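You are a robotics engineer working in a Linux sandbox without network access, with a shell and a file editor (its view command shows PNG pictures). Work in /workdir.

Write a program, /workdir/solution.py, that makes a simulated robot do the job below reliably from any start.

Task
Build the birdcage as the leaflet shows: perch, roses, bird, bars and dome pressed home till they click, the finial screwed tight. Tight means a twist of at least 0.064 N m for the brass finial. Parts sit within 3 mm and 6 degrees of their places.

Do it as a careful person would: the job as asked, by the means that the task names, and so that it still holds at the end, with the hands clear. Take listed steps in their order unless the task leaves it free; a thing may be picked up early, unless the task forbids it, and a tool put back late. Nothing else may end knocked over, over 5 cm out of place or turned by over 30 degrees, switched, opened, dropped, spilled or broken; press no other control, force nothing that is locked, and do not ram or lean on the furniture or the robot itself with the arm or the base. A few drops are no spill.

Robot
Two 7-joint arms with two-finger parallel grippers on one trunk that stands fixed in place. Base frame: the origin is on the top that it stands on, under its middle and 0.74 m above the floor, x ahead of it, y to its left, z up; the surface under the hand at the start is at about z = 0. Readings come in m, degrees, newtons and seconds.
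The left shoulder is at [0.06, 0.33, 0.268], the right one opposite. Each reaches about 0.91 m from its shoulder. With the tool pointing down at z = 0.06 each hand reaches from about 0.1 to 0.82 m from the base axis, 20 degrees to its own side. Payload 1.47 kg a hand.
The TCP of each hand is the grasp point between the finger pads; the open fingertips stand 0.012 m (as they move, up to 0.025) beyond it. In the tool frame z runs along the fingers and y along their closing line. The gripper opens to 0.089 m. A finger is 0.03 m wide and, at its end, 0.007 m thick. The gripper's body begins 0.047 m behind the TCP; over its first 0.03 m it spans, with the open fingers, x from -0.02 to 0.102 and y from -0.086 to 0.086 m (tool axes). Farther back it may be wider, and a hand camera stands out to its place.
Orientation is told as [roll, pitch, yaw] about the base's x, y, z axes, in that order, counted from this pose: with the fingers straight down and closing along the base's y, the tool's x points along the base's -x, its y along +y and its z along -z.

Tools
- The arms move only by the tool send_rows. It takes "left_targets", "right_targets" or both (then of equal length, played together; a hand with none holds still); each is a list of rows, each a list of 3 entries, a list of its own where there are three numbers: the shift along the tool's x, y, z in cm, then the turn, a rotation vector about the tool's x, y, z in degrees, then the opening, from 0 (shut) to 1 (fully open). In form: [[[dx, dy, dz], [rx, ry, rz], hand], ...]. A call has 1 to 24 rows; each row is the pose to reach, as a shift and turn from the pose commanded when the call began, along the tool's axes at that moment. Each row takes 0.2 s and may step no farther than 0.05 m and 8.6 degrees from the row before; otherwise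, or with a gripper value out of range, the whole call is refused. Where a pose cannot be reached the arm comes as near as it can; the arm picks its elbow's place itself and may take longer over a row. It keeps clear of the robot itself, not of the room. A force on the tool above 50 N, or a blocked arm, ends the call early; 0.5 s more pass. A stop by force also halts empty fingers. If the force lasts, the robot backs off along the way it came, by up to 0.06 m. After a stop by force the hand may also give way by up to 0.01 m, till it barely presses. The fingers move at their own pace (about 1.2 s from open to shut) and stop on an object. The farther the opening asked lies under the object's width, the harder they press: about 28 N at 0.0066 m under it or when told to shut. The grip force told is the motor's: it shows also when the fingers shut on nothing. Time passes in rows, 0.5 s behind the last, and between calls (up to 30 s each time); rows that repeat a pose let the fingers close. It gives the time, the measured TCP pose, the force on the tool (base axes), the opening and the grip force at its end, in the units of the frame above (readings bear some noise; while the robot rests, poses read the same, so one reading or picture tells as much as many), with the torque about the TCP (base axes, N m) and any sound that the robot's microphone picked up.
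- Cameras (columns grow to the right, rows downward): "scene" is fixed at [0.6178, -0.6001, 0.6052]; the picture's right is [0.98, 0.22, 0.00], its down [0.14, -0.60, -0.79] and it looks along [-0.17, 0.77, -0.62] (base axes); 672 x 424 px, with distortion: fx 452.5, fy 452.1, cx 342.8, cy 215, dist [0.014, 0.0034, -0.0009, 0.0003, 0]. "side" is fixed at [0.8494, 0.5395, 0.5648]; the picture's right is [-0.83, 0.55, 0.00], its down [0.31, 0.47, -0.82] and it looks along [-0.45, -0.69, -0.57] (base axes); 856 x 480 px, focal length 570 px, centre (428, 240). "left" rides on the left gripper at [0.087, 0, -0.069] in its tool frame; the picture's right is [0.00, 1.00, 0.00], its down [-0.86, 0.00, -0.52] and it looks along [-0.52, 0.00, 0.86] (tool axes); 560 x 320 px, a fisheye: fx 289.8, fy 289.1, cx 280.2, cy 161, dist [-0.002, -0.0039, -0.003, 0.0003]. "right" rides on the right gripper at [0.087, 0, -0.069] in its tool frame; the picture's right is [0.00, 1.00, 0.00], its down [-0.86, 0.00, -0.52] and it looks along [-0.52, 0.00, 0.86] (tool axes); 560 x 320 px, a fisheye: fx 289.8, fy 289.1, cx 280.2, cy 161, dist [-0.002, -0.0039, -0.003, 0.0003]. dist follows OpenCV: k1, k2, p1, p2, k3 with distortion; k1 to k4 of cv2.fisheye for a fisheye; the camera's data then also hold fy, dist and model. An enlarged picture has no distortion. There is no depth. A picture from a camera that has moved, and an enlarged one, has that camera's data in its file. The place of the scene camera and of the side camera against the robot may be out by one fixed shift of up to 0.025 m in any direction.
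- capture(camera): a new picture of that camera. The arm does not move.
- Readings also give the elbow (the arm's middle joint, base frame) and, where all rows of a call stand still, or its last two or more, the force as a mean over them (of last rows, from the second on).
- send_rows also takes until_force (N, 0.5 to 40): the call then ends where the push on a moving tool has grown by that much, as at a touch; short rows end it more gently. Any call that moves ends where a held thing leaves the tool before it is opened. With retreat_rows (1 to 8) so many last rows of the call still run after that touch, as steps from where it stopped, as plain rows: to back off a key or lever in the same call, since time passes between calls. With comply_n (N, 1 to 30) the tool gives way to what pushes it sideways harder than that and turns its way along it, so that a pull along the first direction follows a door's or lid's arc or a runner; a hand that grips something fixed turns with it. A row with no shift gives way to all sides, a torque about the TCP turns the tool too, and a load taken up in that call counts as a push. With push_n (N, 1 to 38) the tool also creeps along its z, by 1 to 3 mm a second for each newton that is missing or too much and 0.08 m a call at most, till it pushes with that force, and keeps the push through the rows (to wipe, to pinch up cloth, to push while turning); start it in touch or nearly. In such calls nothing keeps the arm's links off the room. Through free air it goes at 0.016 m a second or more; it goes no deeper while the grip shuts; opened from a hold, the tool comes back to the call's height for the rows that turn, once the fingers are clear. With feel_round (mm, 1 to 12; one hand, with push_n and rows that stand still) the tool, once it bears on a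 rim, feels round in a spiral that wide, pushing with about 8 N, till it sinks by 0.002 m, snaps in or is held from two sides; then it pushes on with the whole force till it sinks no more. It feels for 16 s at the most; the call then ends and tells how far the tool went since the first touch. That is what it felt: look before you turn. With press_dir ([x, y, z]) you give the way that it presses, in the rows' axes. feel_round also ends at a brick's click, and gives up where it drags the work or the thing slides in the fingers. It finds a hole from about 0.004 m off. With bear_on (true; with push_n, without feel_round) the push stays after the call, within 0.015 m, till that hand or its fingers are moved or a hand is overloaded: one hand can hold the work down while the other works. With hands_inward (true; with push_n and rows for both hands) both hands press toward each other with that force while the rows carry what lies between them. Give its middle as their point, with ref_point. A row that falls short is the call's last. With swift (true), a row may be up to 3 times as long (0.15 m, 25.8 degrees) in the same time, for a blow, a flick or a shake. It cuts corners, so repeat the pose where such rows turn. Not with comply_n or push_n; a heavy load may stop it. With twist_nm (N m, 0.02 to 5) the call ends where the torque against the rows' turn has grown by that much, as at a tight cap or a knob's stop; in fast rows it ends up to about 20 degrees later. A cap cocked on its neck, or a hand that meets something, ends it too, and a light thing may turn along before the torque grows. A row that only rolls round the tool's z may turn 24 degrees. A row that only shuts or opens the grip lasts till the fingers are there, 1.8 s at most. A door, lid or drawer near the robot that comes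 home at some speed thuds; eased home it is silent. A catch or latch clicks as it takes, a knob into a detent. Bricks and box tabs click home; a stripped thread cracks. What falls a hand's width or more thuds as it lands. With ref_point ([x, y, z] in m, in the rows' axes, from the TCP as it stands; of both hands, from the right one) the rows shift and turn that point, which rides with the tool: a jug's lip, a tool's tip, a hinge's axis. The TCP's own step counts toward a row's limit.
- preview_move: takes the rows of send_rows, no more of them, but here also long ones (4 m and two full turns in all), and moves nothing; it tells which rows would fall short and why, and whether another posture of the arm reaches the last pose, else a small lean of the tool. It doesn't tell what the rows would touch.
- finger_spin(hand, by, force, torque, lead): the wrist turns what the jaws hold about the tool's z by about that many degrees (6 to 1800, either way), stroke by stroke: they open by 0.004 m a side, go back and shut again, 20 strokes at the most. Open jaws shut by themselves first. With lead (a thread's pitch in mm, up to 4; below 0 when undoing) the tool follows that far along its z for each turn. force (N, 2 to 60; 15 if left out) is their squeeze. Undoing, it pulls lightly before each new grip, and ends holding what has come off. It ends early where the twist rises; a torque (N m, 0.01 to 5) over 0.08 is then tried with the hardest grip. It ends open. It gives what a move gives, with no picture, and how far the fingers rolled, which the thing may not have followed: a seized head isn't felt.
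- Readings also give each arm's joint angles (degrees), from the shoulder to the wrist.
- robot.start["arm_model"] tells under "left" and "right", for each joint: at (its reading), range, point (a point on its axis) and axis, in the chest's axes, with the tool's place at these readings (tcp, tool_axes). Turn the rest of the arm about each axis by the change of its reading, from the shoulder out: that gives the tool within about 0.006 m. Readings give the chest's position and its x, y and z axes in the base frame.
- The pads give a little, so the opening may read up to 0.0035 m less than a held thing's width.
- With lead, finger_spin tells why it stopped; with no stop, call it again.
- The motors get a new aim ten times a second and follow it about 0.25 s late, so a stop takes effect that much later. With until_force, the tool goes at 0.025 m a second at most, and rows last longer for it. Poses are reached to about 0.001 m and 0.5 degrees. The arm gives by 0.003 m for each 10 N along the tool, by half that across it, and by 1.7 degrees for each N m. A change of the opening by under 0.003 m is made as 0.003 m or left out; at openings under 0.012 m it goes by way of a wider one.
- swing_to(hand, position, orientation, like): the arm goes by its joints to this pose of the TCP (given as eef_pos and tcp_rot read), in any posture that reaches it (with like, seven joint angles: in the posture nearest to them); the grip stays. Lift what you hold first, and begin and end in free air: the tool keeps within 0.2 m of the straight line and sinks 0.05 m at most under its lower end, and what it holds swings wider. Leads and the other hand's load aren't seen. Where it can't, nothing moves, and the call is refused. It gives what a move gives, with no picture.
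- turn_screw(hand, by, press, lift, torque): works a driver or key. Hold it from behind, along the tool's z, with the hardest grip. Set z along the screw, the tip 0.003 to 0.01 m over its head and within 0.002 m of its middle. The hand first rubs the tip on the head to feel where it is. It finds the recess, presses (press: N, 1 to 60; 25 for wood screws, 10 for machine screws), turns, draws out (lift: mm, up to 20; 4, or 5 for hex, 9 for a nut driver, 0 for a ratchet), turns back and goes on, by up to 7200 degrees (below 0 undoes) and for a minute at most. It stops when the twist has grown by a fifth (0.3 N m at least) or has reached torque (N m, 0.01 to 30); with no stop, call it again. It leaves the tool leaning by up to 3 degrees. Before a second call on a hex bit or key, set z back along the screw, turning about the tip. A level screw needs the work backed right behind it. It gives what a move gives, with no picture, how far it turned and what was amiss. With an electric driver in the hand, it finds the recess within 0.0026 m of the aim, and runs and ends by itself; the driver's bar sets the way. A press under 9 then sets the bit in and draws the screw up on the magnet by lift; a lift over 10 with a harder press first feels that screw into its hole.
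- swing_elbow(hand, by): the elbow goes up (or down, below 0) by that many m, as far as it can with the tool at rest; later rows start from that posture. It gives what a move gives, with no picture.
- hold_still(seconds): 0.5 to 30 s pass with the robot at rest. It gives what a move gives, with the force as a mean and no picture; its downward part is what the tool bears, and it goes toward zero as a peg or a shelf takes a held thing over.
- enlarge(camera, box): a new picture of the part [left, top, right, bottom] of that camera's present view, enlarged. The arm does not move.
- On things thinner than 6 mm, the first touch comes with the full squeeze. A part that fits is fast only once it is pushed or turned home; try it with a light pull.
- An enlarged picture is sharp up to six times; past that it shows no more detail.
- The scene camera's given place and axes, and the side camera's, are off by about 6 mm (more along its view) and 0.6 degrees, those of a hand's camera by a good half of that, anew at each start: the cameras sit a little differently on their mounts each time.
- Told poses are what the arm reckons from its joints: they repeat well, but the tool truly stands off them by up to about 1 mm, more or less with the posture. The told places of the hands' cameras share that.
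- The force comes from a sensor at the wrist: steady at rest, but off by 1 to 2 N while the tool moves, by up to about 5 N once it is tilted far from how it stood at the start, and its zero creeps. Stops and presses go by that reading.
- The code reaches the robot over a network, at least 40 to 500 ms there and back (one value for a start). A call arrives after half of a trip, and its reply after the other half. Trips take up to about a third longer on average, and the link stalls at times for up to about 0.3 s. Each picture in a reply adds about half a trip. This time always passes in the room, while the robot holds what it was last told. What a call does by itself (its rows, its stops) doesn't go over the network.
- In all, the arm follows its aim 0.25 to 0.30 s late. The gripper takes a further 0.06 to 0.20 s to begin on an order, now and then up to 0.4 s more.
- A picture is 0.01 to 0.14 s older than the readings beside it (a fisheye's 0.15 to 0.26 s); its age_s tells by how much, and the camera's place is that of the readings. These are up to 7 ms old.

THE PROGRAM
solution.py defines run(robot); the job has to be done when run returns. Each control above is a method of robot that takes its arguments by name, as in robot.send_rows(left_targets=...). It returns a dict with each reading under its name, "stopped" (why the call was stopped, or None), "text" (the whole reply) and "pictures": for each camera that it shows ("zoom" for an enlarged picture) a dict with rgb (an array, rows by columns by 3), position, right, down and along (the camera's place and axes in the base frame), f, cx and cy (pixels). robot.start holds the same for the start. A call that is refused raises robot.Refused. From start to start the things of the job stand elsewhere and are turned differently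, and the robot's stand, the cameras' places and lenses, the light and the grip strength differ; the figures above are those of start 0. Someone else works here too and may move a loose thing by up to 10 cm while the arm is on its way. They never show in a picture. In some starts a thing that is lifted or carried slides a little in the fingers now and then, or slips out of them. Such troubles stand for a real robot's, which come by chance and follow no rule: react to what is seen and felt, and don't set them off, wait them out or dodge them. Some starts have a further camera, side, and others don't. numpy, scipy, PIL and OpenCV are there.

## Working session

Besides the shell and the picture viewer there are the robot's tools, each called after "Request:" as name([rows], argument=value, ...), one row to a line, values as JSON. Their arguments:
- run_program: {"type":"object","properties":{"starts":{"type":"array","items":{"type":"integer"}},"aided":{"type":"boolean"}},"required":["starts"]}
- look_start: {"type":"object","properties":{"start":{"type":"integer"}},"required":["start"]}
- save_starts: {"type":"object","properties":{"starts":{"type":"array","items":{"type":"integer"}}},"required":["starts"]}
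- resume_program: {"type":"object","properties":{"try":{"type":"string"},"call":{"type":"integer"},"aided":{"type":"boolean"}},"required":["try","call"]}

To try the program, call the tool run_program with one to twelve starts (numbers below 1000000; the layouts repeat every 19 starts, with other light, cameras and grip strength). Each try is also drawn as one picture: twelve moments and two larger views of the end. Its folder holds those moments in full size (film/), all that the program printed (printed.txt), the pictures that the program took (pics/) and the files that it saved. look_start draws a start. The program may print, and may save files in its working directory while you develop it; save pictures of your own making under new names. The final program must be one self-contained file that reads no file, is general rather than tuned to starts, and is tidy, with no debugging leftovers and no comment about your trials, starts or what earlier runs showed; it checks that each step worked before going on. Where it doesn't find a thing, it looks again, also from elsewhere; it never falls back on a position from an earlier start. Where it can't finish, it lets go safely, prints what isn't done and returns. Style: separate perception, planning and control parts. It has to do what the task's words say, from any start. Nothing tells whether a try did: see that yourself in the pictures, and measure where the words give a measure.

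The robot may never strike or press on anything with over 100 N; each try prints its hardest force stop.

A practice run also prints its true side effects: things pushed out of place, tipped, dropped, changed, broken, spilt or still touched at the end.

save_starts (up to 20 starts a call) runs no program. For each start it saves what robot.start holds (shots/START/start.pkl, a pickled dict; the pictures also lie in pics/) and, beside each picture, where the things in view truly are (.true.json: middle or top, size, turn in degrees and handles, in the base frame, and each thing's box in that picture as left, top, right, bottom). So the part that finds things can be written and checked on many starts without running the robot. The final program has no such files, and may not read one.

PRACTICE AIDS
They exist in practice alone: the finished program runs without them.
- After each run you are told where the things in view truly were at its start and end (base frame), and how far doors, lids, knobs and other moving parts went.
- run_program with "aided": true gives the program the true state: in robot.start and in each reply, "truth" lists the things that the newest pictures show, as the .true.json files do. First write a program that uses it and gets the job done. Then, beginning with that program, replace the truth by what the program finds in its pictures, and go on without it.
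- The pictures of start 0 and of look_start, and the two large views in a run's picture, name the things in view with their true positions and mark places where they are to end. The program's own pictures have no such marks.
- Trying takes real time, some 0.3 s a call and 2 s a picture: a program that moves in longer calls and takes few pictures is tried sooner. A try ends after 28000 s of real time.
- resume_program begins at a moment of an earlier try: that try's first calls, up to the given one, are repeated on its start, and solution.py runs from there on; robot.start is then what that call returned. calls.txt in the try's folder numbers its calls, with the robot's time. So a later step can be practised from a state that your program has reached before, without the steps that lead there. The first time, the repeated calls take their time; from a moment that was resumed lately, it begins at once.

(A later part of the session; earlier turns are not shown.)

```bash
cd /workdir && W=170 ./L 052_start163 | awk '{$2="";$3="";print}' | awk '/crack/{c=1} {print} c&&n++>6{exit}'
```

```text
0   limits (-1, -1) (-1, -1) (-1, -1) 4.12.0
267   step 2
271   inspect rose True 0.717 [ 0.4121 -0.1023 0.023 ] [-0.3741 0.3741 -0.8486] [001]
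275   inspect rose True 0.717 [ 0.4133 -0.1023 0.023 ] [-0.4582 0.2646 -0.8486] [002]
275   pick right 35 False [ 0.4266 -0.1099 0.0476] [-0.4582 0.2646 -0.8486] 0.0158
279   inspect rose True 0.717 [ 0.4136 -0.1021 0.023 ] [-0.4582 0.2646 -0.8486] [003]
283   grasp 0 0.004 25.9 [0.1 0. 0.4]
283   withdrawal [ 20.62 -11.9 38.19] 0
291   handover 0.614 [ 0.8247 -0.0435 0.0763 0. 0. 0. ] [004]
297   cycle 0.0285 [ 0.05 1.08 -1.01] 26.92 0.0332 16.1 [-0.09 -1.92 -1.3 ]
300   cycle 0.0285 [-0.7527 -0.184 0.3554] -5.448 0.0292 0.4 [ 0.99 -2.67 -1.4 ]
303   cycle 0.0285 [ 0.2 -1.13 0.21] 2.289 0.03 3.3 [ 0.89 -1.68 -1.5 ]
306   cycle 0.0285 [-0.6811 0.6922 -0.6936] -2.79 0.0288 1.2 [ 1.26 -4.28 -1.6 ]
309   cycle 0.0285 [-1.46 -0.23 -0.89] -14.26 0.0304 5.9 [ 0.93 -1.8 -1.4 ]
312   cycle 0.0285 [ 1.0015 -0.527 -0.3296] 28.84 0.0332 15.8 [-0.36 -0.53 -1.9 ]
315   cycle 0.0285 [ 1.85 0.54 -0.22] -13.39 0.0304 3.6 [-0.06 -2.83 -1.8 ]
318   cycle 0.0285 [-1.36 1.13 -0.27] -23.05 0.0312 7.6 [ 0.83 -2. -1.7 ]
321   cycle 0.0285 [ 0.494 0.664 -0.074] 25.04 0.0332 16.4 [ 0.09 -2.01 -1.5 ]
324   cycle 0.0285 [-1.84 0.07 -0.38] -26.26 0.0316 9.9 [ 1.55 -0.91 -1.5 ]
327   cycle 0.0285 [ 0.5653 0.8463 -0.1141] -14.39 0.0304 3.5 [ 0.61 -2.45 -1.5 ]
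330   cycle 0.0285 [ 1.36 0.02 -0.28] 15.18 0.0324 13 [ 0.34 -1.99 -1.4 ]
333   cycle 0.0285 [-1.41 0.77 0.07] 17.23 0.0324 13.5 [ 0.22 -2.23 -1.4 ]
336   cycle 0.0285 [-1.23 0.73 -0.92] -25.11 0.0316 7.7 [ 1.35 -2.01 -1.4 ]
339   cycle 0.0285 [1.42 0.87 0.45] -1.685 0.0288 1 [ 1.14 -4.94 -1.5 ]
342   cycle 0.0285 [-0.9 -1.18 -0.01] 13.19 0.032 12.1 [ 0.37 -1.89 -1.3 ]
345   cycle 0.0285 [ 1.34 -0.52 -0.87] 8.36 0.0308 6.4 [ 0.4 -1.8 -1.4]
348   cycle 0.0285 [ 1.22 1.11 -1. ] -1.067 0.0288 1.7 [ 1.11 -4.81 -2. ]
351   cycle 0.0285 [ 1.58 -0.19 -0.12] -28.53 0.0316 9.8 [ 1.56 -1.75 -1.6 ]
354   cycle 0.0285 [0.6938 1.0058 0.3537] 23.13 0.0332 16.5 [ 0.09 -2.22 -1.4 ]
357   cycle 0.0285 [ 0.6414 -0.6107 0.237 ] -17.3 0.0308 6.6 [ 1.45 -1.71 -1.6 ]
360   cycle 0.0285 [ 1.33 -1.05 0.35] -20.13 0.0308 6.9 [ 1.69 -1.25 -1.5 ]
363   cycle 0.0285 [-0.4994 -0.4398 0.0827] -19.29 0.0308 5.6 [ 1.45 -1.23 -1.4 ]
366   cycle 0.0285 [-0.41 -1.19 -0.78] -4.729 0.0288 1.7 [ 1. -1.12 -1.5 ]
369   cycle 0.0285 [-1.58 0.32 -0.54] 13.52 0.0316 10.2 [ 0.37 -2.21 -1.5 ]
372   cycle 0.0285 [ 0.6155 -0.1651 0.4346] 7.928 0.0312 6.8 [ 0.59 -1.94 -1.4 ]
375   cycle 0.0285 [ 1.24 -0.38 -0.21] -18.22 0.0308 4.7 [ 0.98 -2.31 -1.2 ]
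378   cycle 0.0285 [ 1.98 -0.62 -0.79] -25.61 0.0316 7.9 [ 1.42 -1.91 -1.7 ]
381   cycle 0.0285 [-0.9688 0.6315 0.0958] -22.28 0.0312 7.1 [ 1.53 -1.66 -1.5 ]
384   cycle 0.0285 [-0.495 -0.1898 0.03 ] -2.644 0.0288 2 [ 1.19 -2.84 -1.6 ]
387   cycle 0.0285 [0.3461 0.8152 0.1529] -8.1 0.0296 1 [ 2.03 -3.81 -1.7 ]
390   cycle 0.0285 [-0.21 -0.32 -1.08] -17.81 0.0308 4.9 [ 1.63 -1.32 -1.7 ]
393   cycle 0.0285 [-0.8648 -0.4461 -0.6739] 4.602 0.0304 4.9 [ 0.44 -2.27 -1.5 ]
396   cycle 0.0285 [1.89 0.66 0.28] 15.56 0.0324 12.8 [ 0.29 -2.53 -1.5 ]
399   cycle 0.0285 [0.388 1.0025 0.0793] 0.02139 0.0292 1.2 [ 1.16 -4.5 -2. ]
402   cycle 0.0285 [-1.69 -0.03 -0.87] -22.04 0.0312 7.6 [ 1.75 -1.33 -1.5 ]
405   cycle 0.0285 [ 0.0243 0.6842 -0.71 ] 16.13 0.032 10.8 [ 0.07 -2.6 -1.5 ]
408   cycle 0.0285 [ 0.1025 -0.8423 0.6299] -5.902 0.0292 2 [ 1.3 -1.91 -1.6 ]
411   cycle 0.0285 [-0.82 0.83 -1.05] 14.02 0.0316 9.5 [ 0.26 -2.56 -1.9 ]
414   cycle 0.0285 [-1.25 -0.26 -0.84] 20.47 0.0324 14.7 [ 0.07 -2.55 -1.5 ]
417   cycle 0.027 [-0.44 1.14 -0.05] 11.62 0.0316 14.9 [ 0.74 -2.4 -1.8 ]
420   cycle 0.027 [ 0.0861 -0.4585 -0.5089] 26.46 0.0332 21.8 [-0.08 -1.82 -1.7 ]
423   cycle 0.027 [-1.2 1.17 0.22] -8.413 0.0296 7.6 [ 0.68 -3.02 -2. ]
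426   cycle 0.027 [ 0.5661 -0.2856 -0.537 ] 0.2282 0.0292 5.2 [ 0.64 -2.45 -1.5 ]
429   cycle 0.027 [-1.93 -0.02 0.64] -12.87 0.0304 8.4 [ 1.59 -1.81 -1.7 ]
432   cycle 0.027 [ 0.9929 -0.1373 -0.8814] 24.3 0.0328 16.3 [ 0.32 -0.76 -2.2 ]
435   cycle 0.027 [-1.93 -0.47 0.7 ] -14.27 0.0304 10.3 [ 2.71 -0.59 -2.4 ]
438   cycle 0.027 [1.4 0.25 0.31] 7.819 0.0308 15 [ 1.03 -2.39 -1.8 ]
441   cycle 0.027 [-0.55 0.63 -1.25] -3.191 0.0292 4.7 [ 1.08 -2.81 -1.8 ]
444   cycle 0.027 [-0.51 -0.06 -1.04] -16.65 0.0308 11.2 [ 1.85 -1.69 -1.6 ]
447   cycle 0.027 [ 0.2482 -0.2694 0.2833] 6.308 0.0308 13.2 [ 0.6 -2.72 -1.7 ]
450   cycle 0.027 [ 1.45 0.56 -0.1 ] -12.74 0.0304 10.7 [ 0.97 -2.88 -1.7 ]
453   cycle 0.027 [ 1.13 -0.6 -1.15] 27.77 0.0332 21.4 [ 0.26 0.43 -1.1 ]
456   cycle 0.027 [ 0.16 0.6573 -0.2416] 6.695 0.0308 11.1 [ 0.94 -2.55 -1.7 ]
459   cycle 0.027 [-1.86 -0.75 0.05] 4.234 0.03 10.4 [ 0.59 -2.3 -1.7 ]
462   cycle 0.027 [-1.37 1.08 -0.99] 0.6182 0.0292 7.3 [ 0.73 -2.62 -1.4 ]
465   cycle 0.027 [-1.42 0.52 -0.75] -21.95 0.0308 11.8 [ 1.86 -1.53 -1.6 ]
468   cycle 0.027 [-1.82 -0.78 -0.92] 2.218 0.0292 7.8 [ 1.03 -2.3 -1.5 ]
471   cycle 0.027 [-0.2 1.1 0.61] 17.79 0.0324 16.6 [ 0.26 -2.42 -1.9 ]
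474   cycle 0.027 [0.6864 0.8281 0.5775] -28.64 0.0308 12.2 [ 1.51 -2.05 -2.2 ]
477   cycle 0.027 [-1.53 -0.34 -1.11] 5.971 0.03 10.1 [ 0.61 -2.5 -1.6 ]
480   cycle 0.027 [-0.9585 -0.5656 -0.7233] -24.14 0.0308 12 [ 2.67 -0.28 -2.6 ]
483   cycle 0.027 [ 0.9638 0.3616 -0.087 ] -27.96 0.0312 11.4 [ 2.04 -1.69 -1.7 ]
486   cycle 0.027 [-0.2821 0.4445 -0.9873] -6.861 0.0288 4.1 [ 1.08 -2.36 -2. ]
489   cycle 0.027 [-1.92 -1. -0.87] -5.121 0.0288 6 [ 0.03 -0.36 -1.7 ]
492   cycle 0.027 [-0.147 0.9229 -0.6667] -28.71 0.0308 12.2 [ 1.93 -1.48 -1.8 ]
495   cycle 0.027 [ 1.3 -1.05 -1.11] 27.79 0.0328 17.1 [-0.77 0.63 -2.2 ]
498   cycle 0.027 [ 1.01 -0.39 -1.04] -6.796 0.0288 7.5 [ 1.59 -2.2 -1.6 ]
501   cycle 0.027 [-0.6432 0.8987 -0.4625] -25.08 0.0308 12.3 [ 1.9 -1.88 -1.8 ]
504   cycle 0.027 [ 1.71 0.29 -1.07] -23.21 0.0308 11.5 [ 1.2 -2.36 -2.6 ]
507   cycle 0.027 [-0.1363 -0.979 -0.0365] 6.983 0.03 10.9 [ 1.02 -2.51 -1.7 ]
510   cycle 0.027 [-1.87 0.74 0.27] 24.92 0.0328 16.7 [ 0.38 -2.57 -1.6 ]
513   cycle 0.027 [ 0.6812 0.4629 -0.9725] -28.57 0.0304 12.1 [ 2.2 -1.4 -1.7]
516   cycle 0.027 [-1.74 1.11 -0.01] 26.81 0.0328 20.7 [ 0.11 -2.71 -1.7 ]
519   cycle 0.027 [-0.6 0.61 -1.17] -20.03 0.0304 11.3 [ 1.63 -2.34 -2. ]
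522   cycle 0.027 [-0.8915 0.1208 -0.1852] -0.06081 0.0284 3.5 [ 0.96 -2.36 -1.9 ]
525   cycle 0.027 [-0.3021 0.1817 0.6333] -2.515 0.0284 10.2 [ 1.07 -2.68 -2. ]
528   cycle 0.027 [ 1.35 -1.07 -0.53] 3.63 0.0292 5.1 [ 0.88 -2.15 -1.8 ]
531   cycle 0.027 [ 0.4813 -0.6 -0.5014] 26.82 0.0328 17 [-0.65 -0.48 -2.3 ]
534   cycle 0.027 [ 0.6 0.2 -1.17] -26.87 0.0308 10.6 [ 1.97 -1.59 -2. ]
537   cycle 0.026 [-1.15 -0.87 0.67] -29.84 0.03 13.1 [ 2.91 1.1 -2.5 ]
540   cycle 0.026 [-0.54 -1.06 -0.02] -27.21 0.03 13.2 [ 2.36 0.73 -1.5 ]
543   cycle 0.026 [-1.73 -1.01 -0.76] 4.581 0.0292 10.6 [ 1.14 -1.88 -1.7 ]
546   cycle 0.026 [ 1.22 -0.56 -0.73] 19.47 0.032 20.5 [ 0.33 -1.36 -1.8 ]
549   cycle 0.026 [ 0.9838 -0.8956 0.3127] 19.88 0.0324 21.2 [ 0.84 -0.52 -1.3 ]
552   cycle 0.026 [-1.29 0.3 -0.91] -15.39 0.0296 11.2 [ 1.75 -1.94 -1.8 ]
555   cycle 0.026 [-0.024 0.0533 -0.3419] 2.468 0.0288 9.8 [ 0.94 -2.35 -1.9 ]
558   cycle 0.026 [-1.15 0.67 -0.74] 24.76 0.0324 21.3 [ 0.27 -2.49 -1.7 ]
561   cycle 0.026 [ 0.0606 -0.4712 -0.9512] -0.8878 0.028 4.3 [ 1.4 -2.07 -1.6 ]
564   cycle 0.026 [-0.4948 0.2954 -0.3031] -27.78 0.0304 12.1 [ 1.3 -0.95 -1.8 ]
567   cycle 0.026 [ 1.33 -1.08 0.36] 18.76 0.032 21.5 [-0.08 0.29 -1.9 ]
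570   cycle 0.026 [ 1.7 0.39 -0.98] -3.484 0.028 5.6 [ 0.6 -2.8 -1.8]
573   cycle 0.026 [-0.2423 0.3176 -0.5377] 10.54 0.0304 13.6 [-0.19 -2.9 -2.8 ]
576   cycle 0.026 [-1.18 -0.35 -0.21] -4.341 0.028 7.3 [ 1.37 -2.1 -1.7 ]
579   cycle 0.026 [-1.51 1.12 0.08] 19.98 0.032 20.8 [ 0.6 -2.53 -1.9 ]
582   cycle 0.026 [-0.57 1.07 0.32] 28.77 0.0324 26.2 [ 0.5 -2.57 -1.7 ]
585   cycle 0.026 [-1.21 -0.05 -0.53] 6.834 0.0296 12.7 [ 0.76 -2.42 -1.8 ]
588   cycle 0.026 [-0.9991 -0.9589 -0.3468] 8.368 0.03 13.9 [ 1.06 -2.04 -1.9 ]
591   cycle 0.026 [-0.46 1.17 -0.49] -12.01 0.0292 7.8 [ 1. -2.54 -2. ]
594   cycle 0.026 [ 1.26 -0.08 -0.75] -12.81 0.0292 10.3 [ 1.38 -1.88 -1.7 ]
597   cycle 0.026 [ 1.79 1.11 -0.01] -13.27 0.0292 9.8 [ 0.31 -3.46 -3.2 ]
600   cycle 0.026 [ 0.8455 -0.6798 -0.6558] 2.504 0.0284 9.2 [ 1.11 -2.25 -1.9 ]
603   cycle 0.026 [-0.3954 -0.3575 0.6483] -19.79 0.03 10.9 [ 3.16 -0.12 -2.7 ]
606   cycle 0.026 [ 0.46 -1.11 -1.12] -17.4 0.0296 10.4 [ 1.86 -0.88 -1.9 ]
609   cycle 0.026 [1.97 0.54 0.44] -27.03 0.03 13.1 [ 1.53 -2.37 -2.5 ]
612   cycle 0.026 [ 0.7258 -0.1442 -0.4672] 12.5 0.0308 15.5 [ 0.7 -2.41 -1.8 ]
615   cycle 0.026 [-0.7667 0.0323 -0.7786] -6.516 0.0284 5.4 [ 1.34 -2.4 -2.1 ]
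618   cycle 0.026 [ 0.1333 -0.8211 -0.7476] -4.776 0.0284 5 [ 1.31 -1.51 -1.9 ]
621   cycle 0.026 [-0.109 0.72 -0.0141] 3.749 0.0288 8 [ 0.72 -2.7 -2.2 ]
624   cycle 0.026 [ 1.48 -0.73 -1.09] -6.376 0.0284 7.5 [ 1.61 -1.78 -1.9 ]
627   cycle 0.025 [-1.45 0.13 -0.15] -22.1 0.0292 13.5 [ 2.09 -1.2 -1.9 ]
630   cycle 0.025 [ 0.8642 0.1357 -0.4536] 25.05 0.0324 26.8 [ 0.12 -2.21 -1.7 ]
633   cycle 0.025 [ 1.42 -0.67 -0.97] 24.93 0.032 26.9 [-0.37 0.45 -2.2 ]
636   cycle 0.025 [-1.37 0.62 -0.67] -8.329 0.0284 11.8 [ 1.49 -2.29 -1.8 ]
639   cycle 0.025 [ 0.21 1.02 -1.3 ] -20.26 0.0288 14.1 [ 1.03 -3.49 -1.1 ]
642   cycle 0.025 [ 0.8808 -0.2533 -0.7244] 27.77 0.0324 26.9 [-0.43 0.26 -2. ]
645   cycle 0.025 [-0.9439 0.514 0.6285] 15.77 0.0312 23.9 [ 0.47 -2.48 -1.7 ]
648   cycle 0.025 [0.8377 0.5357 0.3105] -13.73 0.0288 12.7 [ 1.44 -2.57 -2. ]
651   cycle 0.025 [0.5067 0.7269 0.4765] 24.35 0.032 26.5 [ 0.52 -2.65 -1.6 ]
654   cycle 0.025 [ 1.62 -0.97 -0.55] -2.616 0.0276 8.1 [ 2.02 -1.26 -2.2 ]
657   cycle 0.025 [ 1.57 -0.19 -0.77] -28.81 0.0292 13.9 [ 2.26 -1.08 -2. ]
660   cycle 0.025 [-0.84 0.67 -1.26] -20.1 0.0292 12.9 [ 2.05 -1.77 -1.9 ]
663   cycle 0.025 [-0.7561 0.0768 -0.5739] 22.96 0.032 27.4 [ 0.37 -2.58 -1.8 ]
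666   cycle 0.025 [-1.17 0.15 0.26] 25.78 0.0324 26.7 [-0.23 -2.86 -2.6 ]
669   cycle 0.025 [ 1.49 -0.87 0.28] 10.52 0.0304 16.3 [ 0.23 -0.55 -1.8 ]
672   cycle 0.025 [-0.31 -1.14 -0.96] 14.97 0.0308 16.6 [ 0.25 -0.76 -2.1 ]
675   cycle 0.025 [-1.66 -0.45 -0.79] 14.77 0.0308 23.4 [ 0.79 -2.05 -1.8 ]
678   cycle 0.025 [-0.5638 -0.9907 -0.5591] -10.39 0.0284 10.4 [ 1.76 -0.54 -1.7 ]
681   cycle 0.025 [ 0.8681 -0.4317 0.0872] 2.316 0.0284 10.3 [ 1.27 -1.92 -1.8 ]
684   cycle 0.025 [ 1.55 0.56 -0.48] -0.9054 0.0276 7.8 [ 0.55 -2.77 -2. ]
687   cycle 0.025 [-0.11 0.89 -1.02] -4.546 0.0276 8.2 [ 1.42 -2.32 -1.9 ]
690   cycle 0.025 [ 0.1396 -0.1531 -0.1039] -0.06941 0.0276 6.9 [ 0.21 -2.86 -1. ]
693   cycle 0.025 [-0.3452 0.4484 -0.6414] 6.414 0.0292 13.1 [ 1.22 -2.19 -2.1 ]
696   cycle 0.025 [ 0.9142 -0.8864 -0.6471] 26.68 0.0324 26.8 [-0.17 0.58 -2.3 ]
699   cycle 0.025 [ 1.86 1.18 -1.21] 19.59 0.0312 23.9 [ 0.71 -2.5 -1.8 ]
702   cycle 0.025 [1.74 0.96 0.13] 10.54 0.03 16 [-0.27 -2.72 -2.9 ]
705   cycle 0.025 [0.8784 0.1797 0.2768] 0.1158 0.0276 7.8 [ 0.92 -2.15 -1.8 ]
708   cycle 0.025 [-1.1 -0.97 0.52] 15.29 0.0312 21.6 [ 0.74 -2.28 -2.1 ]
711   cycle 0.025 [-1.29 0.77 -0.7 ] 8.139 0.0296 15.5 [-0.07 -2.91 -2.8 ]
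714   cycle 0.025 [-0.5754 -0.686 -0.9488] -25.74 0.0292 12.4 [ 2.67 0.38 -2. ]
714   PRINT built 2 time 1193 cpu 49 MB 216
```

```bash
cd /workdir && cat src/d_finding.py
```

```text
# ======================================================================================================
# Perception, part 2: finding the things on the table
# ======================================================================================================

CELL = 2 * MM
TABLE = np.array([[0.18, -0.62], [0.66, 0.62]])      # the corners of the area that is searched
BUD, PETALS, CALYX = np.outer((8.5, 3, -1), Z) * MM  # the middles of a rose's parts
SEEN, SURE = 0.17, 0.35                              # scores from which on a thing is taken to be there


def area_round(point, radius):
    return np.array([point[:2] - radius, point[:2] + radius])


def cells_of(area):
    return np.stack(np.meshgrid(*(np.arange(low, high, CELL) for low, high in area.T), indexing='ij'), axis=-1)


def ground_map(views, colour, cells, height):
    """For each cell at this height, the share of the views that show this colour there; steep views count most."""
    points = np.insert(cells.reshape(-1, 2), 2, height, axis=1)
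    coloured, seen = 0, 1e-9
    for view in views:
        pixels, rays = view.project(points), view.camera[:3, 3] - points
        weight = view.shows(pixels) * (rays[:, 2] ** 2 / (rays ** 2).sum(1)) ** 4
        coloured, seen = coloured + weight * looked_up(view.picture.coloured(colour), pixels), seen + weight
    return (coloured / seen).reshape(cells.shape[:2]).astype(np.float32)


def largest_patch(views, colour, area, height):
    """The places in the largest patch of this colour, with its gaps closed and its thin parts left out."""
    cells = cells_of(area)
    mask = (ground_map(views, colour, cells, height) > 0.5).astype(np.uint8)
    for operation in (cv2.MORPH_CLOSE, cv2.MORPH_OPEN):
        mask = cv2.morphologyEx(mask, operation, np.ones((7, 7)))
    count, labels, sizes, _ = cv2.connectedComponentsWithStats(mask)
    return cells[labels == (1 + np.argmax(sizes[1:, cv2.CC_STAT_AREA]) if count > 1 else -1)]


def resting(kind, up, lift):
    """A pose in which the kind rests on a surface at height 0, with its middle over the origin."""
    rotation = axes(up, X + Z / 100).T
    middle, lowest = rotation @ kind.shape.middle, (kind.shape.cloud @ rotation[2]).min()
    return pose(rotation, (-middle[0], -middle[1], lift * MM - lowest))


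@functools.lru_cache(maxsize=None)
def attitudes(kind):
    return [pose(turn(Z, angle)) @ resting(kind, up, lift) for up, lift in kind.rests
            for angle in np.arange(0, (kind.period or 1) if abs(up[2]) == 1 else 360, 7.5)]


def footprint(shape, place):
    """A filter for ground maps that gives 1 where the shape's plan is filled and all round it is empty."""
    half = int(shape.radius / CELL) + 5
    plan = np.zeros((2 * half + 1, 2 * half + 1), np.uint8)
    for solid in shape.solids:
        hull = cv2.convexHull((carry(place, solid)[:, 1::-1] / CELL + half).astype(np.float32))
        cv2.fillConvexPoly(plan, np.round(hull * 16).astype(np.int32), 1, shift=4)
    margin = cv2.dilate(plan, np.ones((7, 7))) - cv2.dilate(plan, np.ones((3, 3)))
    return (plan / plan.sum() - 0.6 * margin / margin.sum()).astype(np.float32)


def colour_share(kind, place, views):
    """How much of what the views show of the kind's silhouette has the kind's colour."""
    masks = [view.silhouette(kind.shape.solids, place) > view.hidden for view in views]
    return (sum(view.picture.coloured(kind.colour)[mask].sum() for view, mask in zip(views, masks))
            / max(sum(mask.sum() for mask in masks), 1))


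def edge_share(shape, place, view, reach):
    _, pixels, normals = joined(outline(shape, place, view))
    size = view.pixel_size(carry(place, shape.middle))
    return best_shift(view, pixels, normals, reach, size)[1] if len(pixels) >= 10 else 0.0


def telling(kind):
    """The shape by which a kind is known. A bar's shaft is like any stripe, so only an eighth of it counts."""
    return kind.shape if kind is not bar else BAR.partly(
        lambda points: (np.hypot(*points.T[:2]) > 3.15 * MM) | (np.abs(points[:, 2] - 49 * MM) > 58 * MM)
        | (np.arange(len(points)) % 8 == 0))


def slidings(place):
    """The poses of a bar on the same line as this one, either way round."""
    return [place @ pose(turn(X, flip), BAR.middle + shift * MM * Z) @ pose(position=-BAR.middle)
            for flip in (0, 180) for shift in range(-42, 43, 6)]


def tumbled(kind, point, floor, views):
    """Poses near a point, in any attitude, in which the kind best covers its colour; found by trial and selection."""
    cell, chance = kind.shape.radius / 14, np.random.default_rng(0)
    cloud, grid = thinned(np.vstack(kind.shape.solids), cell) - kind.shape.middle, np.mgrid[-24:25, -24:25].reshape(2, -1).T
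    planes = [axes(point - view.camera[:3, 3], X)[:, :2] for view in views]
    gains = [np.where(looked_up(view.picture.coloured(kind.colour), pixels), 1, -1.0 * view.shows(pixels))
             for view, plane in zip(views, planes) for pixels in [view.project(point + cell * grid @ plane.T)]]

    def gained(points, plane, gain):
        covered = np.zeros((len(points), len(grid)), bool)
        np.put_along_axis(covered, np.int32(np.clip(points @ np.float32(plane / cell) + 24.5, 0, 48)) @ np.int32([49, 1]), True, axis=1)
        return covered @ np.float32(gain)

    turns, shifts = Rotation.from_quat(chance.normal(size=(300, 4))), np.zeros((300, 3))
    for stray, kept in zip(np.geomspace(1, 0.15, 14), np.geomspace(150, 12, 14).astype(int)):
        strays = chance.normal(size=(len(turns), 12, 6)) * spread(5, 20) * stray * (np.arange(12) > 0)[:, None]
        turns = Rotation.from_rotvec(strays[..., 3:].reshape(-1, 3)) * turns[np.repeat(np.arange(len(turns)), 12)]
        shifts = (shifts[:, None] + strays[..., :3]).reshape(-1, 3)
        points = np.float32(cloud) @ np.float32(turns.inv().as_matrix()) + np.float32(shifts[:, None])
        sunk = np.maximum(floor - point[2] - points[..., 2].min(1), 0) / cell
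        suits = (sum(gained(points, *pair) for pair in zip(planes, gains)) - 5 * sunk ** 2).reshape(-1, 12)
        best = (12 * np.arange(len(suits)) + suits.argmax(1))[np.argsort(-suits.max(1))[:kept]]
        turns, shifts = turns[best], shifts[best]
    return [pose(turned, point + shift) @ pose(position=-kind.shape.middle) for turned, shift in zip(turns.as_matrix(), shifts)]


def dark_spots(view, size):
    """The pixels at which a view, of this pixel size, shows what may be holes in the ring."""
    lightness, window = view.picture.smooth[..., 0], (int(12 * MM / size) | 1,) * 2
    dark = lightness < 0.7 * cv2.morphologyEx(lightness, cv2.MORPH_CLOSE, np.ones(window))
    _, _, boxes, spots = cv2.connectedComponentsWithStats(np.uint8(dark))
    on_green = looked_up(cv2.blur(np.float32(view.picture.coloured(ring.colour) | dark), window), spots) > 0.6
    return spots[on_green & (np.abs(boxes[:, 2:4].max(1) * size - 7 * MM) < 4.5 * MM)]


def slanting_rings(point, views):
    """The ring's likeliest poses beside or over a point, at any slant: those that lay most of its holes on dark spots."""
    holes, places, sightings = np.array([centre for centre, _ in RING.rings[2:]]), [], []
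    for view in (view for view in views if view.picture.contains(view.project(point), -60).all()):
        size = view.pixel_size(point)
        spots = dark_spots(view, size)
        spots = spots[np.linalg.norm(spots - view.project(point), axis=1) * size < 0.2]
        near = np.linalg.norm(spots[:, None] - spots, axis=2) * size < 0.06
        sightings += [(view, cKDTree(spots), size)] if len(spots) else []
        for triple in itertools.permutations(range(len(spots)), 3):
            if near[triple[:2]] and near[triple[1:]]:
                _, turns, shifts = cv2.solveP3P(holes[:3], view.picture.rays(spots[list(triple)])[:, :2].copy(), np.eye(3), None, cv2.SOLVEPNP_AP3P)
                local = [pose(cv2.Rodrigues(turned)[0], shift.ravel()) for turned, shift in zip(turns, shifts)]
                places += [view.camera @ place for place in local if inverse(place)[2, 3] > 0]

    def on_spots(place):
        return sum(np.exp(-(tree.query(view.project(carry(place, holes)))[0] * size / (4 * MM)) ** 2).sum() for view, tree, size in sightings)

    places = [place for place in places if 0 < place[2, 3] < 0.16 and np.linalg.norm(place[:3, 3] - point) > 0.03]
    return [place if place[2, 2] > 0 else place @ OVERTURNED for place in heapq.nlargest(6, places, on_spots)]


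def leeway_of(kind, place):
    """How far a resting thing may be off a guess; one that stands upright hardly leans."""
    height, tilt = (0.3, 0.2) if kind in (plinth, stand) else (1, 0.5 if place[2, 2] > 0.999 else 5)
    return spread((5, 5, height), (tilt, tilt, 6))


def sharpest(views, points):
    """For each place of a camera, the view that shows these points best."""
    best = {}
    for view in sorted(views, key=lambda view: -view.pixel_size(points[0])):
        share, place = view.picture.contains(view.project(points)).mean(), tuple(np.round(view.camera[:3, 3], 2))
        if share > (0.9 if place in best else 0.4):
            best[place] = view
    return list(best.values())


def distinct(things):
    """The things that fit well enough, best first, and without those that share their room with a better one."""
    def same(thing, other):
        apart = np.linalg.norm(thing.middle - other.middle)
        return apart < 0.015 or (apart < 2 * thing.kind.shape.radius
                                 and np.mean(cKDTree(other.cloud).query(thing.cloud)[0] < 2 * MM) > 0.3)

    kept = []
    for thing in sorted(things, key=lambda thing: -thing.score):
        if thing.score > SEEN and not any(same(thing, other) for other in kept):
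            kept.append(thing)
    return kept


def fit_swung(shape, guess, views, **options):
    """A fit, in the tool's frame, of a thing that may have swung round the line between the pads."""
    def fitted(angle):
        swung = twisted(guess, np.r_[ORIGIN, np.radians(angle) * Y], 20 * MM * Z)
        return fit(shape, swung, views, spread((3, 1.5, 3), (4, 6, 4)), 8 * MM, **options)

    first = fitted(0)
    best = max(map(fitted, (8, -8, 16, -16, 24, -24, 32, -32)), key=lambda fit: fit.score) if first.score < 0.7 else first
    return best if best.score > first.score + 0.05 else first


def fit_held(load, views):
    """Fits a thing in the fingers to views from all round it: first as a whole, then by the peg that has to enter."""
    shape, peg = load.kind.shape, -load.kind.peg / 2 * Z
    foot = shape.partly(lambda points: points[:, 2] < 0.5 * MM)
    first = fit_swung(foot if load.kind is rose else shape, load.place, views, camera_leeway=spread(1, 0.1))
    if load.kind is finial:
        return first
    views = [replace(view, camera=view.camera @ first.camera_error) for view in views]
    return fit(foot, first.place, views, spread(1, 0.3), 1.5 * MM, carry(first.place, peg), spread(0.3, 0.01))


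def rose_marks(view, point):
    """A rose near a point shows its bud or its calyx: which, at what pixel, and the hull round its petals; or None."""
    size, (column, row) = view.pixel_size(point), view.project(point)[0]
    rows, columns = np.ogrid[:len(view.hidden), :len(view.hidden[0])]
    near = (view.hidden == 0) & (np.hypot(columns - column, rows - row) < 0.03 / size)
    mauve, green = (view.picture.coloured(colour) & near for colour in rose.colour.split())
    lightness, red, yellow = np.moveaxis(view.picture.smooth, 2, 0)

    def peak(image):
        return np.unravel_index(np.argmax(cv2.GaussianBlur(np.float32(image), (0, 0), 3 * MM / size)), image.shape)

    def patch(mask, pixel):
        labels = cv2.connectedComponents(np.uint8(cv2.GaussianBlur(np.float32(mask), (0, 0), 1.2 * MM / size) > 0.08))[1]
        return mask & (labels == labels[pixel]) & (np.hypot(columns - pixel[1], rows - pixel[0]) < 0.022 / size)

    def hull(mask):
        return np.float32(cv2.convexHull(cv2.findNonZero(np.uint8(mask))))

    mark, pixel = BUD, peak((red - yellow) / (lightness + 10) * mauve)
    petals = patch(mauve, pixel)
    flower = patch(mauve | green, peak(green))
    if min((flower & mauve).sum(), (flower & green).sum() / 2) * size ** 2 > 60 * MM ** 2:
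        within = cv2.fillConvexPoly(np.zeros_like(view.hidden), np.int32(hull(flower & mauve)), 1) > 0
        if (green & within).sum() > 0.25 * (mauve & within).sum():
            mark, pixel, petals = CALYX, peak(green & within), flower
    in_sight = view.shows(np.vstack([(column, row), pixel[::-1] + circle(6 * MM / size, 0, 12)[:, :2]])).all()
    if petals.sum() * size ** 2 < 60 * MM ** 2 or not in_sight:
        return None
    return mark, np.array(pixel[::-1]), hull(petals)


def centre_of(hull):
    moments = cv2.moments(hull)
    return np.array([moments['m10'], moments['m01']]) / max(moments['m00'], 1)


def overlap(hull, other):
    """The area that two hulls share when they are laid centre on centre, over that which they cover together."""
    scale = 60 / np.ptp(other, axis=0).max()
    masks = [cv2.fillConvexPoly(np.zeros((160, 160), np.uint8), np.int32((corners - centre_of(corners)) * scale + 80), 1)
             for corners in (hull, other)]
    return np.sum(masks[0] & masks[1]) / np.sum(masks[0] | masks[1])


def fit_rose(guesses, views):
    """A rose's ragged edge tells little; it is placed, from the best of these guesses, by its marks and its hull."""
    middle = carry(guesses[0], ROSE.middle)
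    sightings = [(view, *marks) for view in views for marks in [rose_marks(view, middle)] if marks]
    sightings = [sighting for sighting in sightings if sighting[0].pixel_size(middle) < MM] or sightings

    def fitted(guess):
        slopes, misses, overlaps = [np.diag([0.02, 0.02, 0.5])], [ORIGIN], []
        for view, mark, marked, hull in sightings:
            facing = angle_between(view.camera[:3, 3] - middle, guess[:3, :3] @ (mark - PETALS)) < 100
            expected = cv2.convexHull(np.float32(view.project(carry(guess, ROSE.solids[-1] if mark is BUD else ROSE.cloud))))
            overlaps.append(facing * overlap(hull, expected))
            whole = min(1.1 * cv2.contourArea(hull) / cv2.contourArea(expected), 1) ** 6
            for point, pixel, weight in zip(carry(guess, (mark, PETALS)), (marked, centre_of(hull)), (1, whole)):
                slopes.append(weight * axes(view.ray(pixel), X + Y)[:, :2].T)
                misses.append(slopes[-1] @ (view.camera[:3, 3] - point))
        shift, (squares,) = np.linalg.lstsq(np.vstack(slopes), np.concatenate(misses))[:2]
        likeness = np.exp(-squares / len(sightings) / (3 * MM) ** 2) * np.mean(overlaps) ** 2
        return Thing(rose, shifted(guess, shift), likeness)

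    return max(map(fitted, guesses), key=lambda thing: thing.score) if sightings else Thing(rose, guesses[0])


class Scene:
    """What is known of the table: the board, the leaflet, the loose things and what is built so far."""

    def __init__(self):
        self.table = TABLE                    # the corners of the part of that area that is table
< truncated lines 273-275 >
        self.loose = []
        self.plinth = None
        self.built = []                       # the fitted things, with their places told in the plinth's frame

    def cage(self):
        if self.plinth is None:
            return []
        return [self.plinth] + [Thing(thing.kind, self.plinth.place @ thing.place) for thing in self.built]

    def unbuild(self):
        """Counts the thing that was fitted last as loose again."""
        self.loose.append(self.cage()[-1])
        self.built.pop()

    def things(self, *besides):
        """All the things but these things and those of these kinds."""
        return [thing for thing in self.cage() + self.loose if thing not in besides and thing.kind not in besides]

    def of_kind(self, kind):
        return [thing for thing in self.loose if thing.kind is kind]

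    def beyond_board(self, spots):
        """How far outside the board's edge these places (x, y) lie."""
        place, half = self.board
        return (np.abs((spots - place[:2, 3]) @ place[:2, :2]) - half).max(-1)

    def surface(self, spots):
        return BOARD_HEIGHT * (self.beyond_board(spots) < 0)

    def on_plinth(self, spots):
        return np.linalg.norm(spots - self.plinth.place[:2, 3], axis=-1) < 0.06

    def support(self, spots):
        """The height of what things rest on at these places (x, y)."""
        return np.maximum(self.surface(spots), PLINTH_TOP * self.on_plinth(spots) if self.plinth else 0)

    def rests_at(self, kind, spot):
        return [shifted(place, (*spot, self.support(spot))) for place in attitudes(kind)]

    def unsunk(self, kind, place):
        """This pose, raised if the kind would reach below the surface there."""
        cloud = carry(place, kind.shape.cloud)
        return shifted(place, max(np.max(BOARD_HEIGHT * (self.beyond_board(cloud[:, :2]) < -6 * MM) - cloud[:, 2]), 0) * Z)

    def settled(self, place):
        """The pose in which a bar that lies about so comes to rest, across an edge if there is one."""
        middle, level = carry(place, BAR.middle), unit(place[:3, 2] * (1, 1, 0))
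        tilted = [pose(axes(level + slope * Z, Z), middle) @ pose(position=-BAR.middle) for slope in np.linspace(-0.4, 0.4, 41)]
        rises = [np.max(self.support(cloud[:, :2]) - cloud[:, 2]) for cloud in (carry(place, BAR.cloud) for place in tilted)]
        return shifted(tilted[np.argmin(rises)], min(rises) * Z)

    def behind_leaflet(self, spots, margin=0.0):
        """How far behind the leaflet's foot these places (x, y) lie; 0 before it and beside it."""
        foot, low, high = self.leaflet
        x, y = np.moveaxis(spots, -1, 0)
        return np.maximum(np.polyval(foot, y) - x, 0) * (y > low - margin) * (y < high + margin)

    def screened(self, view, kind, point, others):
        """The view, with what stands between the camera and a thing at this point hidden; round a rose, all other roses."""
        towards = point - view.camera[:3, 3]
        for thing in others:
            if np.linalg.norm(np.cross(thing.middle - point, unit(towards))) < thing.kind.shape.radius + 0.07:
                depth = np.inf if thing.kind is kind is rose else np.linalg.norm(towards) - 6 * MM
                view = view.behind(thing.kind.shape.solids, thing.place, 0.5 * MM, depth)
        return view

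    def read_fixtures(self, views):
        mint, pink = largest_patch(views, 'mint', TABLE, 0), largest_patch(views, 'pink', TABLE, BOARD_HEIGHT)
        if len(mint):
            self.table = np.percentile(mint, (0.3, 99.7), axis=0)
        if len(pink):
            centre, size, angle = cv2.minAreaRect(pink.astype(np.float32))
            self.board = pose(turn(Z, angle), (*centre, 0)), np.array(size) / 2 + 7 * MM
        white = largest_patch(views, 'white', np.array([[TABLE[0, 0], -0.45], [0.32, 0.45]]), 0)
        if len(white):
            x, y = np.array([(white[white[:, 1] == y, 0].max() + CELL / 2, y) for y in np.unique(white[:, 1])]).T
            foot = theilslopes(x, y, method='joint')[:2]
            self.leaflet = foot, *np.percentile(y[np.abs(np.polyval(foot, y) - x) < 0.01], (0, 100))

    def misleading(self, colour, cells):
        """Where the floor, the leaflet or the board's rim may have this colour."""
        wrong = self.behind_leaflet(cells, 0.05) > 0.012
        if colour in ('wood', 'brass', 'white'):
            wrong |= np.any((cells < self.table[0] + 0.01) | (cells > self.table[1] - 0.01), axis=-1)
        if colour == 'white':
            wrong |= (self.behind_leaflet(cells - (0.005, 0)) > 0) | (np.abs(self.beyond_board(cells) + 0.005) < 0.0055)
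        return wrong

    def candidates(self, kind, views, area, most):
        """Groups of poses: one group for each of the spots where the colours best suit the kind."""
        places, cells = attitudes(kind), cells_of(area)
        height = self.surface(cells).ravel() + 6 * MM if kind is bar else PLINTH_TOP if kind.colour == 'mint' else 20 * MM
        share = ground_map(views, kind.colour, cells, height) * ~self.misleading(kind.colour, cells)
        suits = np.zeros((len(places), *share.shape), np.float16)
        for suit, place in zip(suits, places):
            suit[:] = cv2.filter2D(share, -1, footprint(kind.shape, place), borderType=cv2.BORDER_CONSTANT)
        best, apart = suits.max(0), int(0.9 * kind.shape.radius / CELL) + 2
        for _ in range(most):
            peak = np.array(np.unravel_index(np.argmax(best), best.shape))
            if best[tuple(peak)] < 0.25:
                return
            low, high = np.maximum(peak - 4, 0), peak + 5
            near = suits[:, low[0]:high[0], low[1]:high[1]]
            group = []
            for index in np.argsort(-near.max((1, 2)))[:48]:
                spot = area[0] + CELL * (low + np.unravel_index(np.argmax(near[index]), near.shape[1:]))
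                group.append(shifted(places[index], (*spot, self.surface(spot) if kind is plinth else self.support(spot))))
            yield group
            low = np.maximum(peak - apart, 0)
            best[low[0]:peak[0] + apart, low[1]:peak[1] + apart] = 0

    def lying_rose(self, spot, views):
        """The rose near a spot, in one of its rests or, if that suits the views much better, leaning on something."""
        best = fit_rose(self.rests_at(rose, spot), views)
        if best.score < 0.6 and len(views) > 1:
            tilts = [resting(rose, turn(Y, tilt) @ Z, 0) for tilt in range(15, 180, 15)]
            foot = (*best.middle[:2], self.support(best.middle[:2]))
            leaning = fit_rose([pose(turn(Z, yaw), foot) @ place for place in tilts for yaw in range(0, 360, 15)], views)
            best = leaning if leaning.score > best.score + 0.12 else best
        return best

    def best_fit(self, kind, places, views, others):
        """The thing of this kind, fitted from the likeliest of these poses, that the views bear out best."""
        middle, shape = carry(places[0], kind.shape.middle), telling(kind)
        views = [self.screened(view, kind, middle, others) for view in sharpest(views, carry(places[0], kind.shape.cloud))]
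        views.sort(key=lambda view: view.pixel_size(middle) * (1 if view.shows(view.project(middle))[0] else 3))
        views = views[:1 if kind is plinth else 3]
        if not views:
            return Thing(kind, places[0])
        if kind is rose:
            return self.lying_rose(middle[:2], views)

        def likeliest(places, reach):
            return sorted(places, key=lambda place: -sum(edge_share(shape, place, view, reach) for view in views[:2]))

        def fitted(places, reach, leeway=None):
            result = max((fit(shape, place, views, leeway_of(kind, place) if leeway is None else leeway, reach) for place in places),
                         key=lambda fit: fit.score)
            return Thing(kind, result.place, result.score)

        places = likeliest(places, 8 * MM) if len(places) > 3 else places
        best = fitted(places[:3] + [place for place in places[3:] if place[2, 2] > 0.99][:1], 8 * MM)
        if kind is bar and abs(best.place[2, 2]) < 0.9:
            slid = likeliest(slidings(best.place), 3 * MM)[:2]
            best = fitted([best.place, *slid, self.settled(slid[0])], 8 * MM)
        if kind in (bird, finial, perch) and best.score < 0.6 and min(len(places), len(views)) > 1:
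            if colour_share(kind, best.place, views) > 0.3:
                leaning = fitted(tumbled(kind, middle, self.support(middle[:2]), views), 3 * MM, spread(3, 10))
                best = leaning if leaning.score > best.score + 0.1 else best
        best = max(best, fitted([best.place], 2 * MM), key=lambda thing: thing.score)
        coloured = colour_share(kind, best.place, views) * (1 - self.misleading(kind.colour, best.cloud[:, :2]).mean())
        is_plinth = kind is ring and np.linalg.norm(best.middle - self.plinth.middle) < 0.03
        return Thing(kind, self.unsunk(kind, best.place), 0 if is_plinth else best.score * coloured)

    def find(self, kind, views, area, wanted, others, guesses=(), enough=SURE):
        """Up to so many things of this kind that the views show in the area, besides the other things."""
        found = distinct([self.best_fit(kind, [guess], views, others) for guess in guesses])
        sure = [thing for thing in found if thing.score > enough]
        if len(sure) < wanted:
            free = views
            for thing in others + sure:
                if thing.kind.colour == kind.colour:
                    free = [view.behind(thing.kind.shape.solids, thing.place) for view in free]
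            groups = self.candidates(kind, free, area, wanted - len(sure) + 2)
            found = distinct(found + [self.best_fit(kind, group, views, others + sure) for group in groups])
        return found[:wanted]

    def read_things(self, views, missing, due):
        """Finds the stands and so many loose parts of each kind anew; the part that is due may have fallen onto the cage."""
        stands = self.find(stand, views, TABLE, stand.count, self.cage()) + [
            thing for thing in self.of_kind(stand) if thing.score > SURE]
        stands = [thing for thing in distinct(stands) if not self.on_plinth(thing.middle[:2])]
        seats = [pose(position=thing.place[:3, 3]) for thing in stands]
        earlier, self.loose = self.loose + [Thing(due.kind, shifted(self.plinth.place @ due.place, 2 * MM * Z))], []
        for kind in (ring, dome, bird, rose, finial, perch, bar):
            guesses = [thing.place for thing in earlier if thing.kind is kind] + (seats if kind in (perch, bar) else [])
            guesses += slanting_rings(self.plinth.place[:3, 3], views) if kind is due.kind is ring else []
            if missing[kind]:
                self.loose += self.find(kind, views, TABLE, missing[kind], self.things(), guesses)
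        lying = [thing.cloud for thing in self.of_kind(perch) + self.of_kind(finial) if abs(thing.place[2, 2]) < 0.9]
        self.loose += [thing for thing in stands
                       if all(np.linalg.norm((cloud - thing.middle)[:, :2], axis=1).min() > 4 * MM for cloud in lying)]

    def cage_turned(self, place, views, step):
        """The plinth's pose, turned about its axis to where the free holes and the coloured parts show best."""
        seats = [thing.place[:3, 3] / MM for thing in self.built]
        free = [hole for hole in PLINTH_HOLES if not any(np.allclose(hole[0], seat) for seat in seats)]
        holes = [Shape(PLINTH_BODY, [hole], True) for hole in free]

        def likeness(turned):
            return (sum(edge_share(hole, turned, view, 1.5 * MM) for hole in holes for view in views) / len(views)
                    + sum(3 * colour_share(thing.kind, turned @ thing.place, views)
                          for thing in self.built if thing.kind in (rose, bird)))

        return max((place @ pose(turn(Z, angle)) for angle in range(0, 360, step)), key=likeness)

    def read_plinth(self, views):
        """Finds the plinth by its rim and its turn by what is on it, and tells whether it is there."""
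        found = self.best_fit(plinth, [self.plinth.place], views, self.cage()[1:]) if self.plinth else None
        if found is None or found.score < SURE:
            found = next(iter(self.find(plinth, views, TABLE, 1, [])), None)
        if found is None or found.score < 0.25:
            return False
        view = min(sharpest(views, found.cloud), key=lambda view: view.pixel_size(found.middle))
        start = pose(axes(Z, (self.plinth or found).place[:3, 0]), (*found.place[:2, 3], PLINTH_TOP))
        place = fit(PLINTH, start, [view], spread((5, 5, 0.01), 0.01), 8 * MM).place
        self.plinth = Thing(plinth, self.cage_turned(place, [view], 3), found.score)
        return True

    def find_again(self, thing, view):
        """Looks for a loose thing round its place in a close view, and tells whether it is there."""
        found = self.find(thing.kind, [view], area_round(thing.middle, 0.03), 1, self.things(thing), [thing.place], 0.6)
        if found:
            thing.place, thing.score = found[0].place, found[0].score
        return bool(found) or self.refit(thing, [view], 0.6)      # a hand's shadow can take a thing's colour away

    def refit(self, thing, views, enough=0.3):
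        """Sets a loose thing's place by close views, and tells whether the last of them bears that out."""
        views = [self.screened(view, thing.kind, thing.middle, self.things(thing)) for view in views]
        if thing.kind is rose:
            found = self.lying_rose(thing.middle[:2], views[-3:])
            there = found.score > enough and rose_marks(views[-1], thing.middle) is not None
            thing.place = self.unsunk(rose, found.place) if there else thing.place
            return there
        shape = thing.kind.shape
        place = fit(telling(thing.kind), thing.place, views[-3:], leeway_of(thing.kind, thing.place), 5 * MM).place
        result = fit(shape, place, views[-1:], spread((1, 1, 0.1), 0.1), 2 * MM)
        if result.score > enough:
            thing.place = self.unsunk(thing.kind, result.place)
        return result.score > enough

    def refit_cage(self, views, host):
        """Sets the plinth's place by close views of a host, and tells whether they bear that out."""
        place = self.plinth.place
        top = carry(place, host.cloud)[:, 2].max()
        for thing in self.things():
            if np.linalg.norm(thing.middle - self.plinth.middle) < 0.2 and thing.cloud[:, 2].max() > top + 3 * MM:
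                views = [view.behind(thing.kind.shape.solids, thing.place) for view in views]
        result = fit_round(host, place, views, spread((4, 4, 1), (0.2, 0.2, 4)), 8 * MM)
        note('sight', result.score, twist_to(place, result.place) / spread(1, 1), views=views, shape=host, place=result.place)
        if result.score > 0.5:
            self.plinth.place = result.place
        return result.score > 0.5
```

```bash
cd /workdir && W=150 ./L 050_start161 926 1010 | grep -v "press\|tighten" | head -30; grep -n -i -B12 -A8 "no way to its\|did not find" runs/050_start166/log.txt | tr -s ' ' | cut -c1-170 | head -90
```

```text
 926 1600.9 155 reach touched 6.793 [-0.2 0.4 0.9]
 926 1600.9 155 
 926 1600.9 155 PRINT The right hand met something on its way in.
 926 1600.9 155 way out right [-0.08 -0.02 45. ]
 927 1604.2 155 step 14
 963 1640.4 160 survey [079]
 963 1640.4 160 step 14 surveyed
 969 1656.5 164 inspect finial True 0.7174 [0.2627 0.3015 0.0139] [ 0.0016 -0.0013 1. ] [080]
 969 1656.5 167 pick right 1 True [0.2627 0.3015 0.0293] [-0.0016 0.0013 -1. ] 0.036
 973 1667.2 168 inspect finial True 0.7174 [0.2628 0.3013 0.0138] [ 0.003 -0.0018 1. ] [081]
 977 1674.3 168 grasp 0 0.0235 27.7 [ 0. 0.4 -0.3]
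 977 1674.3 168 withdrawal [ 0.14 -0.08 45. ] 0
 990 1697.4 169 gauge finial 0.9619307 [ 0.2143 0.0266 0.5144 0.4403 -0.3292 -0.1223] [ 0.5728 0.0569 -0.1563 0.0007 0.0198 -0.0157] [082]
 998 1710.7 171 sight 0.663953 [-1.06 -2.03 1. 0.17 0.17 0.87] [083]
 998 1710.7 171 ready
1004 1728.2 171 start 5.01 [-0.3 -0.2 3.8]
1008 1741.4 171 stroke 1 False [-0.8 -0.6 7.2] 1.2 3.81 133.8
197- 304 490.4 65 send_rows stopped in row 5 (left hand): the force on the tool changed by as much as was asked; the commanded pose now lies on the row's line, as far alo
198- 304 490.4 65 peck [1.3 0. 0. ] -3.04 [0. 0.1 0.5] [ 1.13 -0.36 12.04]
199- 307 495.3 65 send_rows stopped in row 10 (left hand): the force on the tool changed by as much as was asked; the commanded pose now lies on the row's line, as far al
200- 307 495.3 65 peck [-1.3 0. 0. ] 4.06 [-0.8 0.9 1.2] [-1.27 -0.66 4.94]
201- 310 498.7 65 send_rows stopped in row 5 (left hand): the force on the tool changed by as much as was asked; the commanded pose now lies on the row's line, as far alo
202- 310 498.7 65 peck [0.65 1.13 0. ] -2.64 [-0.4 0.1 0.2] [ 0.83 0.24 11.64]
203- 313 502.1 65 send_rows stopped in row 5 (left hand): the force on the tool changed by as much as was asked; the commanded pose now lies on the row's line, as far alo
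204- 313 502.1 65 peck [-0.65 -1.13 0. ] -3.04 [ 0. -0.1 0.2] [-0.07 -1.46 12.04]
205- 316 506.6 65 peck [-0.65 1.13 0. ] 4.26 [0.3 0. 4. ] [-0.37 0.04 4.74]
206- 319 510.1 65 send_rows stopped in row 5 (left hand): the force on the tool changed by as much as was asked; the commanded pose now lies on the row's line, as far alo
207- 319 510.1 65 peck [ 0.65 -1.13 0. ] -2.64 [-0.3 0.2 0.6] [ 1.03 -1.46 11.64]
208- 321 511.8 65 
209: 321 511.8 65 PRINT The bird did not find its seat.
210- 321 511.8 65 step 3
211- 322 512.7 65 route left [0.3806 0.002 0.1441] [0.52 0.0166 0.1856] [0.52 0.0166 0.1856] [ 49. 13. -23. 114. 37. 49. -137.]
212- 323 515.6 65 route right [ 0.42 -0.42 0.3 ] [ 0.5253 -0.0708 0.225 ] [ 0.5253 -0.0708 0.225 ] [ 47. 7. -30. 116. 45. 56. 82.]
213- 324 519.2 65 route left [0.52 0.0166 0.1856] [0.52 0.0166 0.1856] [0.52 0.0166 0.1856] [ 49. 13. -23. 114. 37. 49. -137.]
214- 326 520.4 66 route left [0.52 0.0166 0.1856] [0.52 0.0166 0.1856] [0.52 0.0166 0.1856] [ 49. 13. -23. 114. 37. 49. -37.]
215- 329 524.6 66 route left [0.52 0.0166 0.1856] [0.52 0.0166 0.1856] [0.52 0.0166 0.1856] [ 49. 13. -23. 114. 37. 49. 63.]
216- 332 528.8 66 gauge bird 0.9437271 [-0.03 -0.02 2.89 -0.41 -1.34 3.12] [ 0.0012 -0.0101 0.0175 0.0001 0. 0. ] [024]
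217- 332 528.8 66 route right [ 0.5253 -0.0708 0.225 ] [ 0.42 -0.42 0.3 ] [ 0.42 -0.42 0.3 ] [ 37. -29. -41. 125. -19. 79. -56.]
--
661-1015 1633.3 121 stroke 8 True [0. 0.4 0.9] 0.8 1.726 -127
662-1021 1647.7 121 grasp 0 0.0235 28.1 [ 0.1 -0.4 0.1]
663-1023 1649.9 121 tighten [-0.02, -0.07, 0.05] [-1. 0.6 7.9] [ 0.3798 -0.001 0.2293]
664-1024 1650.7 121 tighten [-0.02, -0.12, 0.03] [-1.2 0.7 7.9] [ 0.3799 -0.0012 0.2291]
665-1025 1651.5 121 tighten [-0.01, -0.09, 0.02] [-0.6 0.2 6.2] [ 0.3797 -0.0013 0.2286]
666-1026 1652.4 121 tighten [0.0, -0.07, 0.06] [-0.4 -0.1 6.2] [ 0.3796 -0.0013 0.2285]
667-1027 1653.2 121 tighten [-0.01, -0.15, 0.07] [-0.5 0. 6.6] [ 0.3798 -0.0014 0.2284]
668-1028 1654.1 121 tighten [0.03, -0.07, 0.09] [-0.6 0. 6.4] [ 0.3797 -0.0013 0.2284]
669-1029 1654.9 121 tighten [0.0, -0.02, 0.09] [-0.4 0.4 6.4] [ 0.3798 -0.0014 0.2284]
670-1030 1655.8 121 tighten [-0.07, -0.14, 0.11] [-0.5 0.2 6.1] [ 0.3799 -0.0014 0.2283]
671-1031 1656.6 121 tighten [-0.02, -0.09, 0.14] [-0.1 0.2 6.3] [ 0.3801 -0.0013 0.2283]
672-1034 1661.0 121 
673:1034 1661.0 121 PRINT The left hand has no way to its aim.
674-1034 1661.0 121 way out left [-22.39 -38.78 4.48]
675-1035 1664.3 121 PRINT The birdcage is built.
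676-1035 1664.3 121 PRINT built 15 time 1664 cpu 121 MB 454
```

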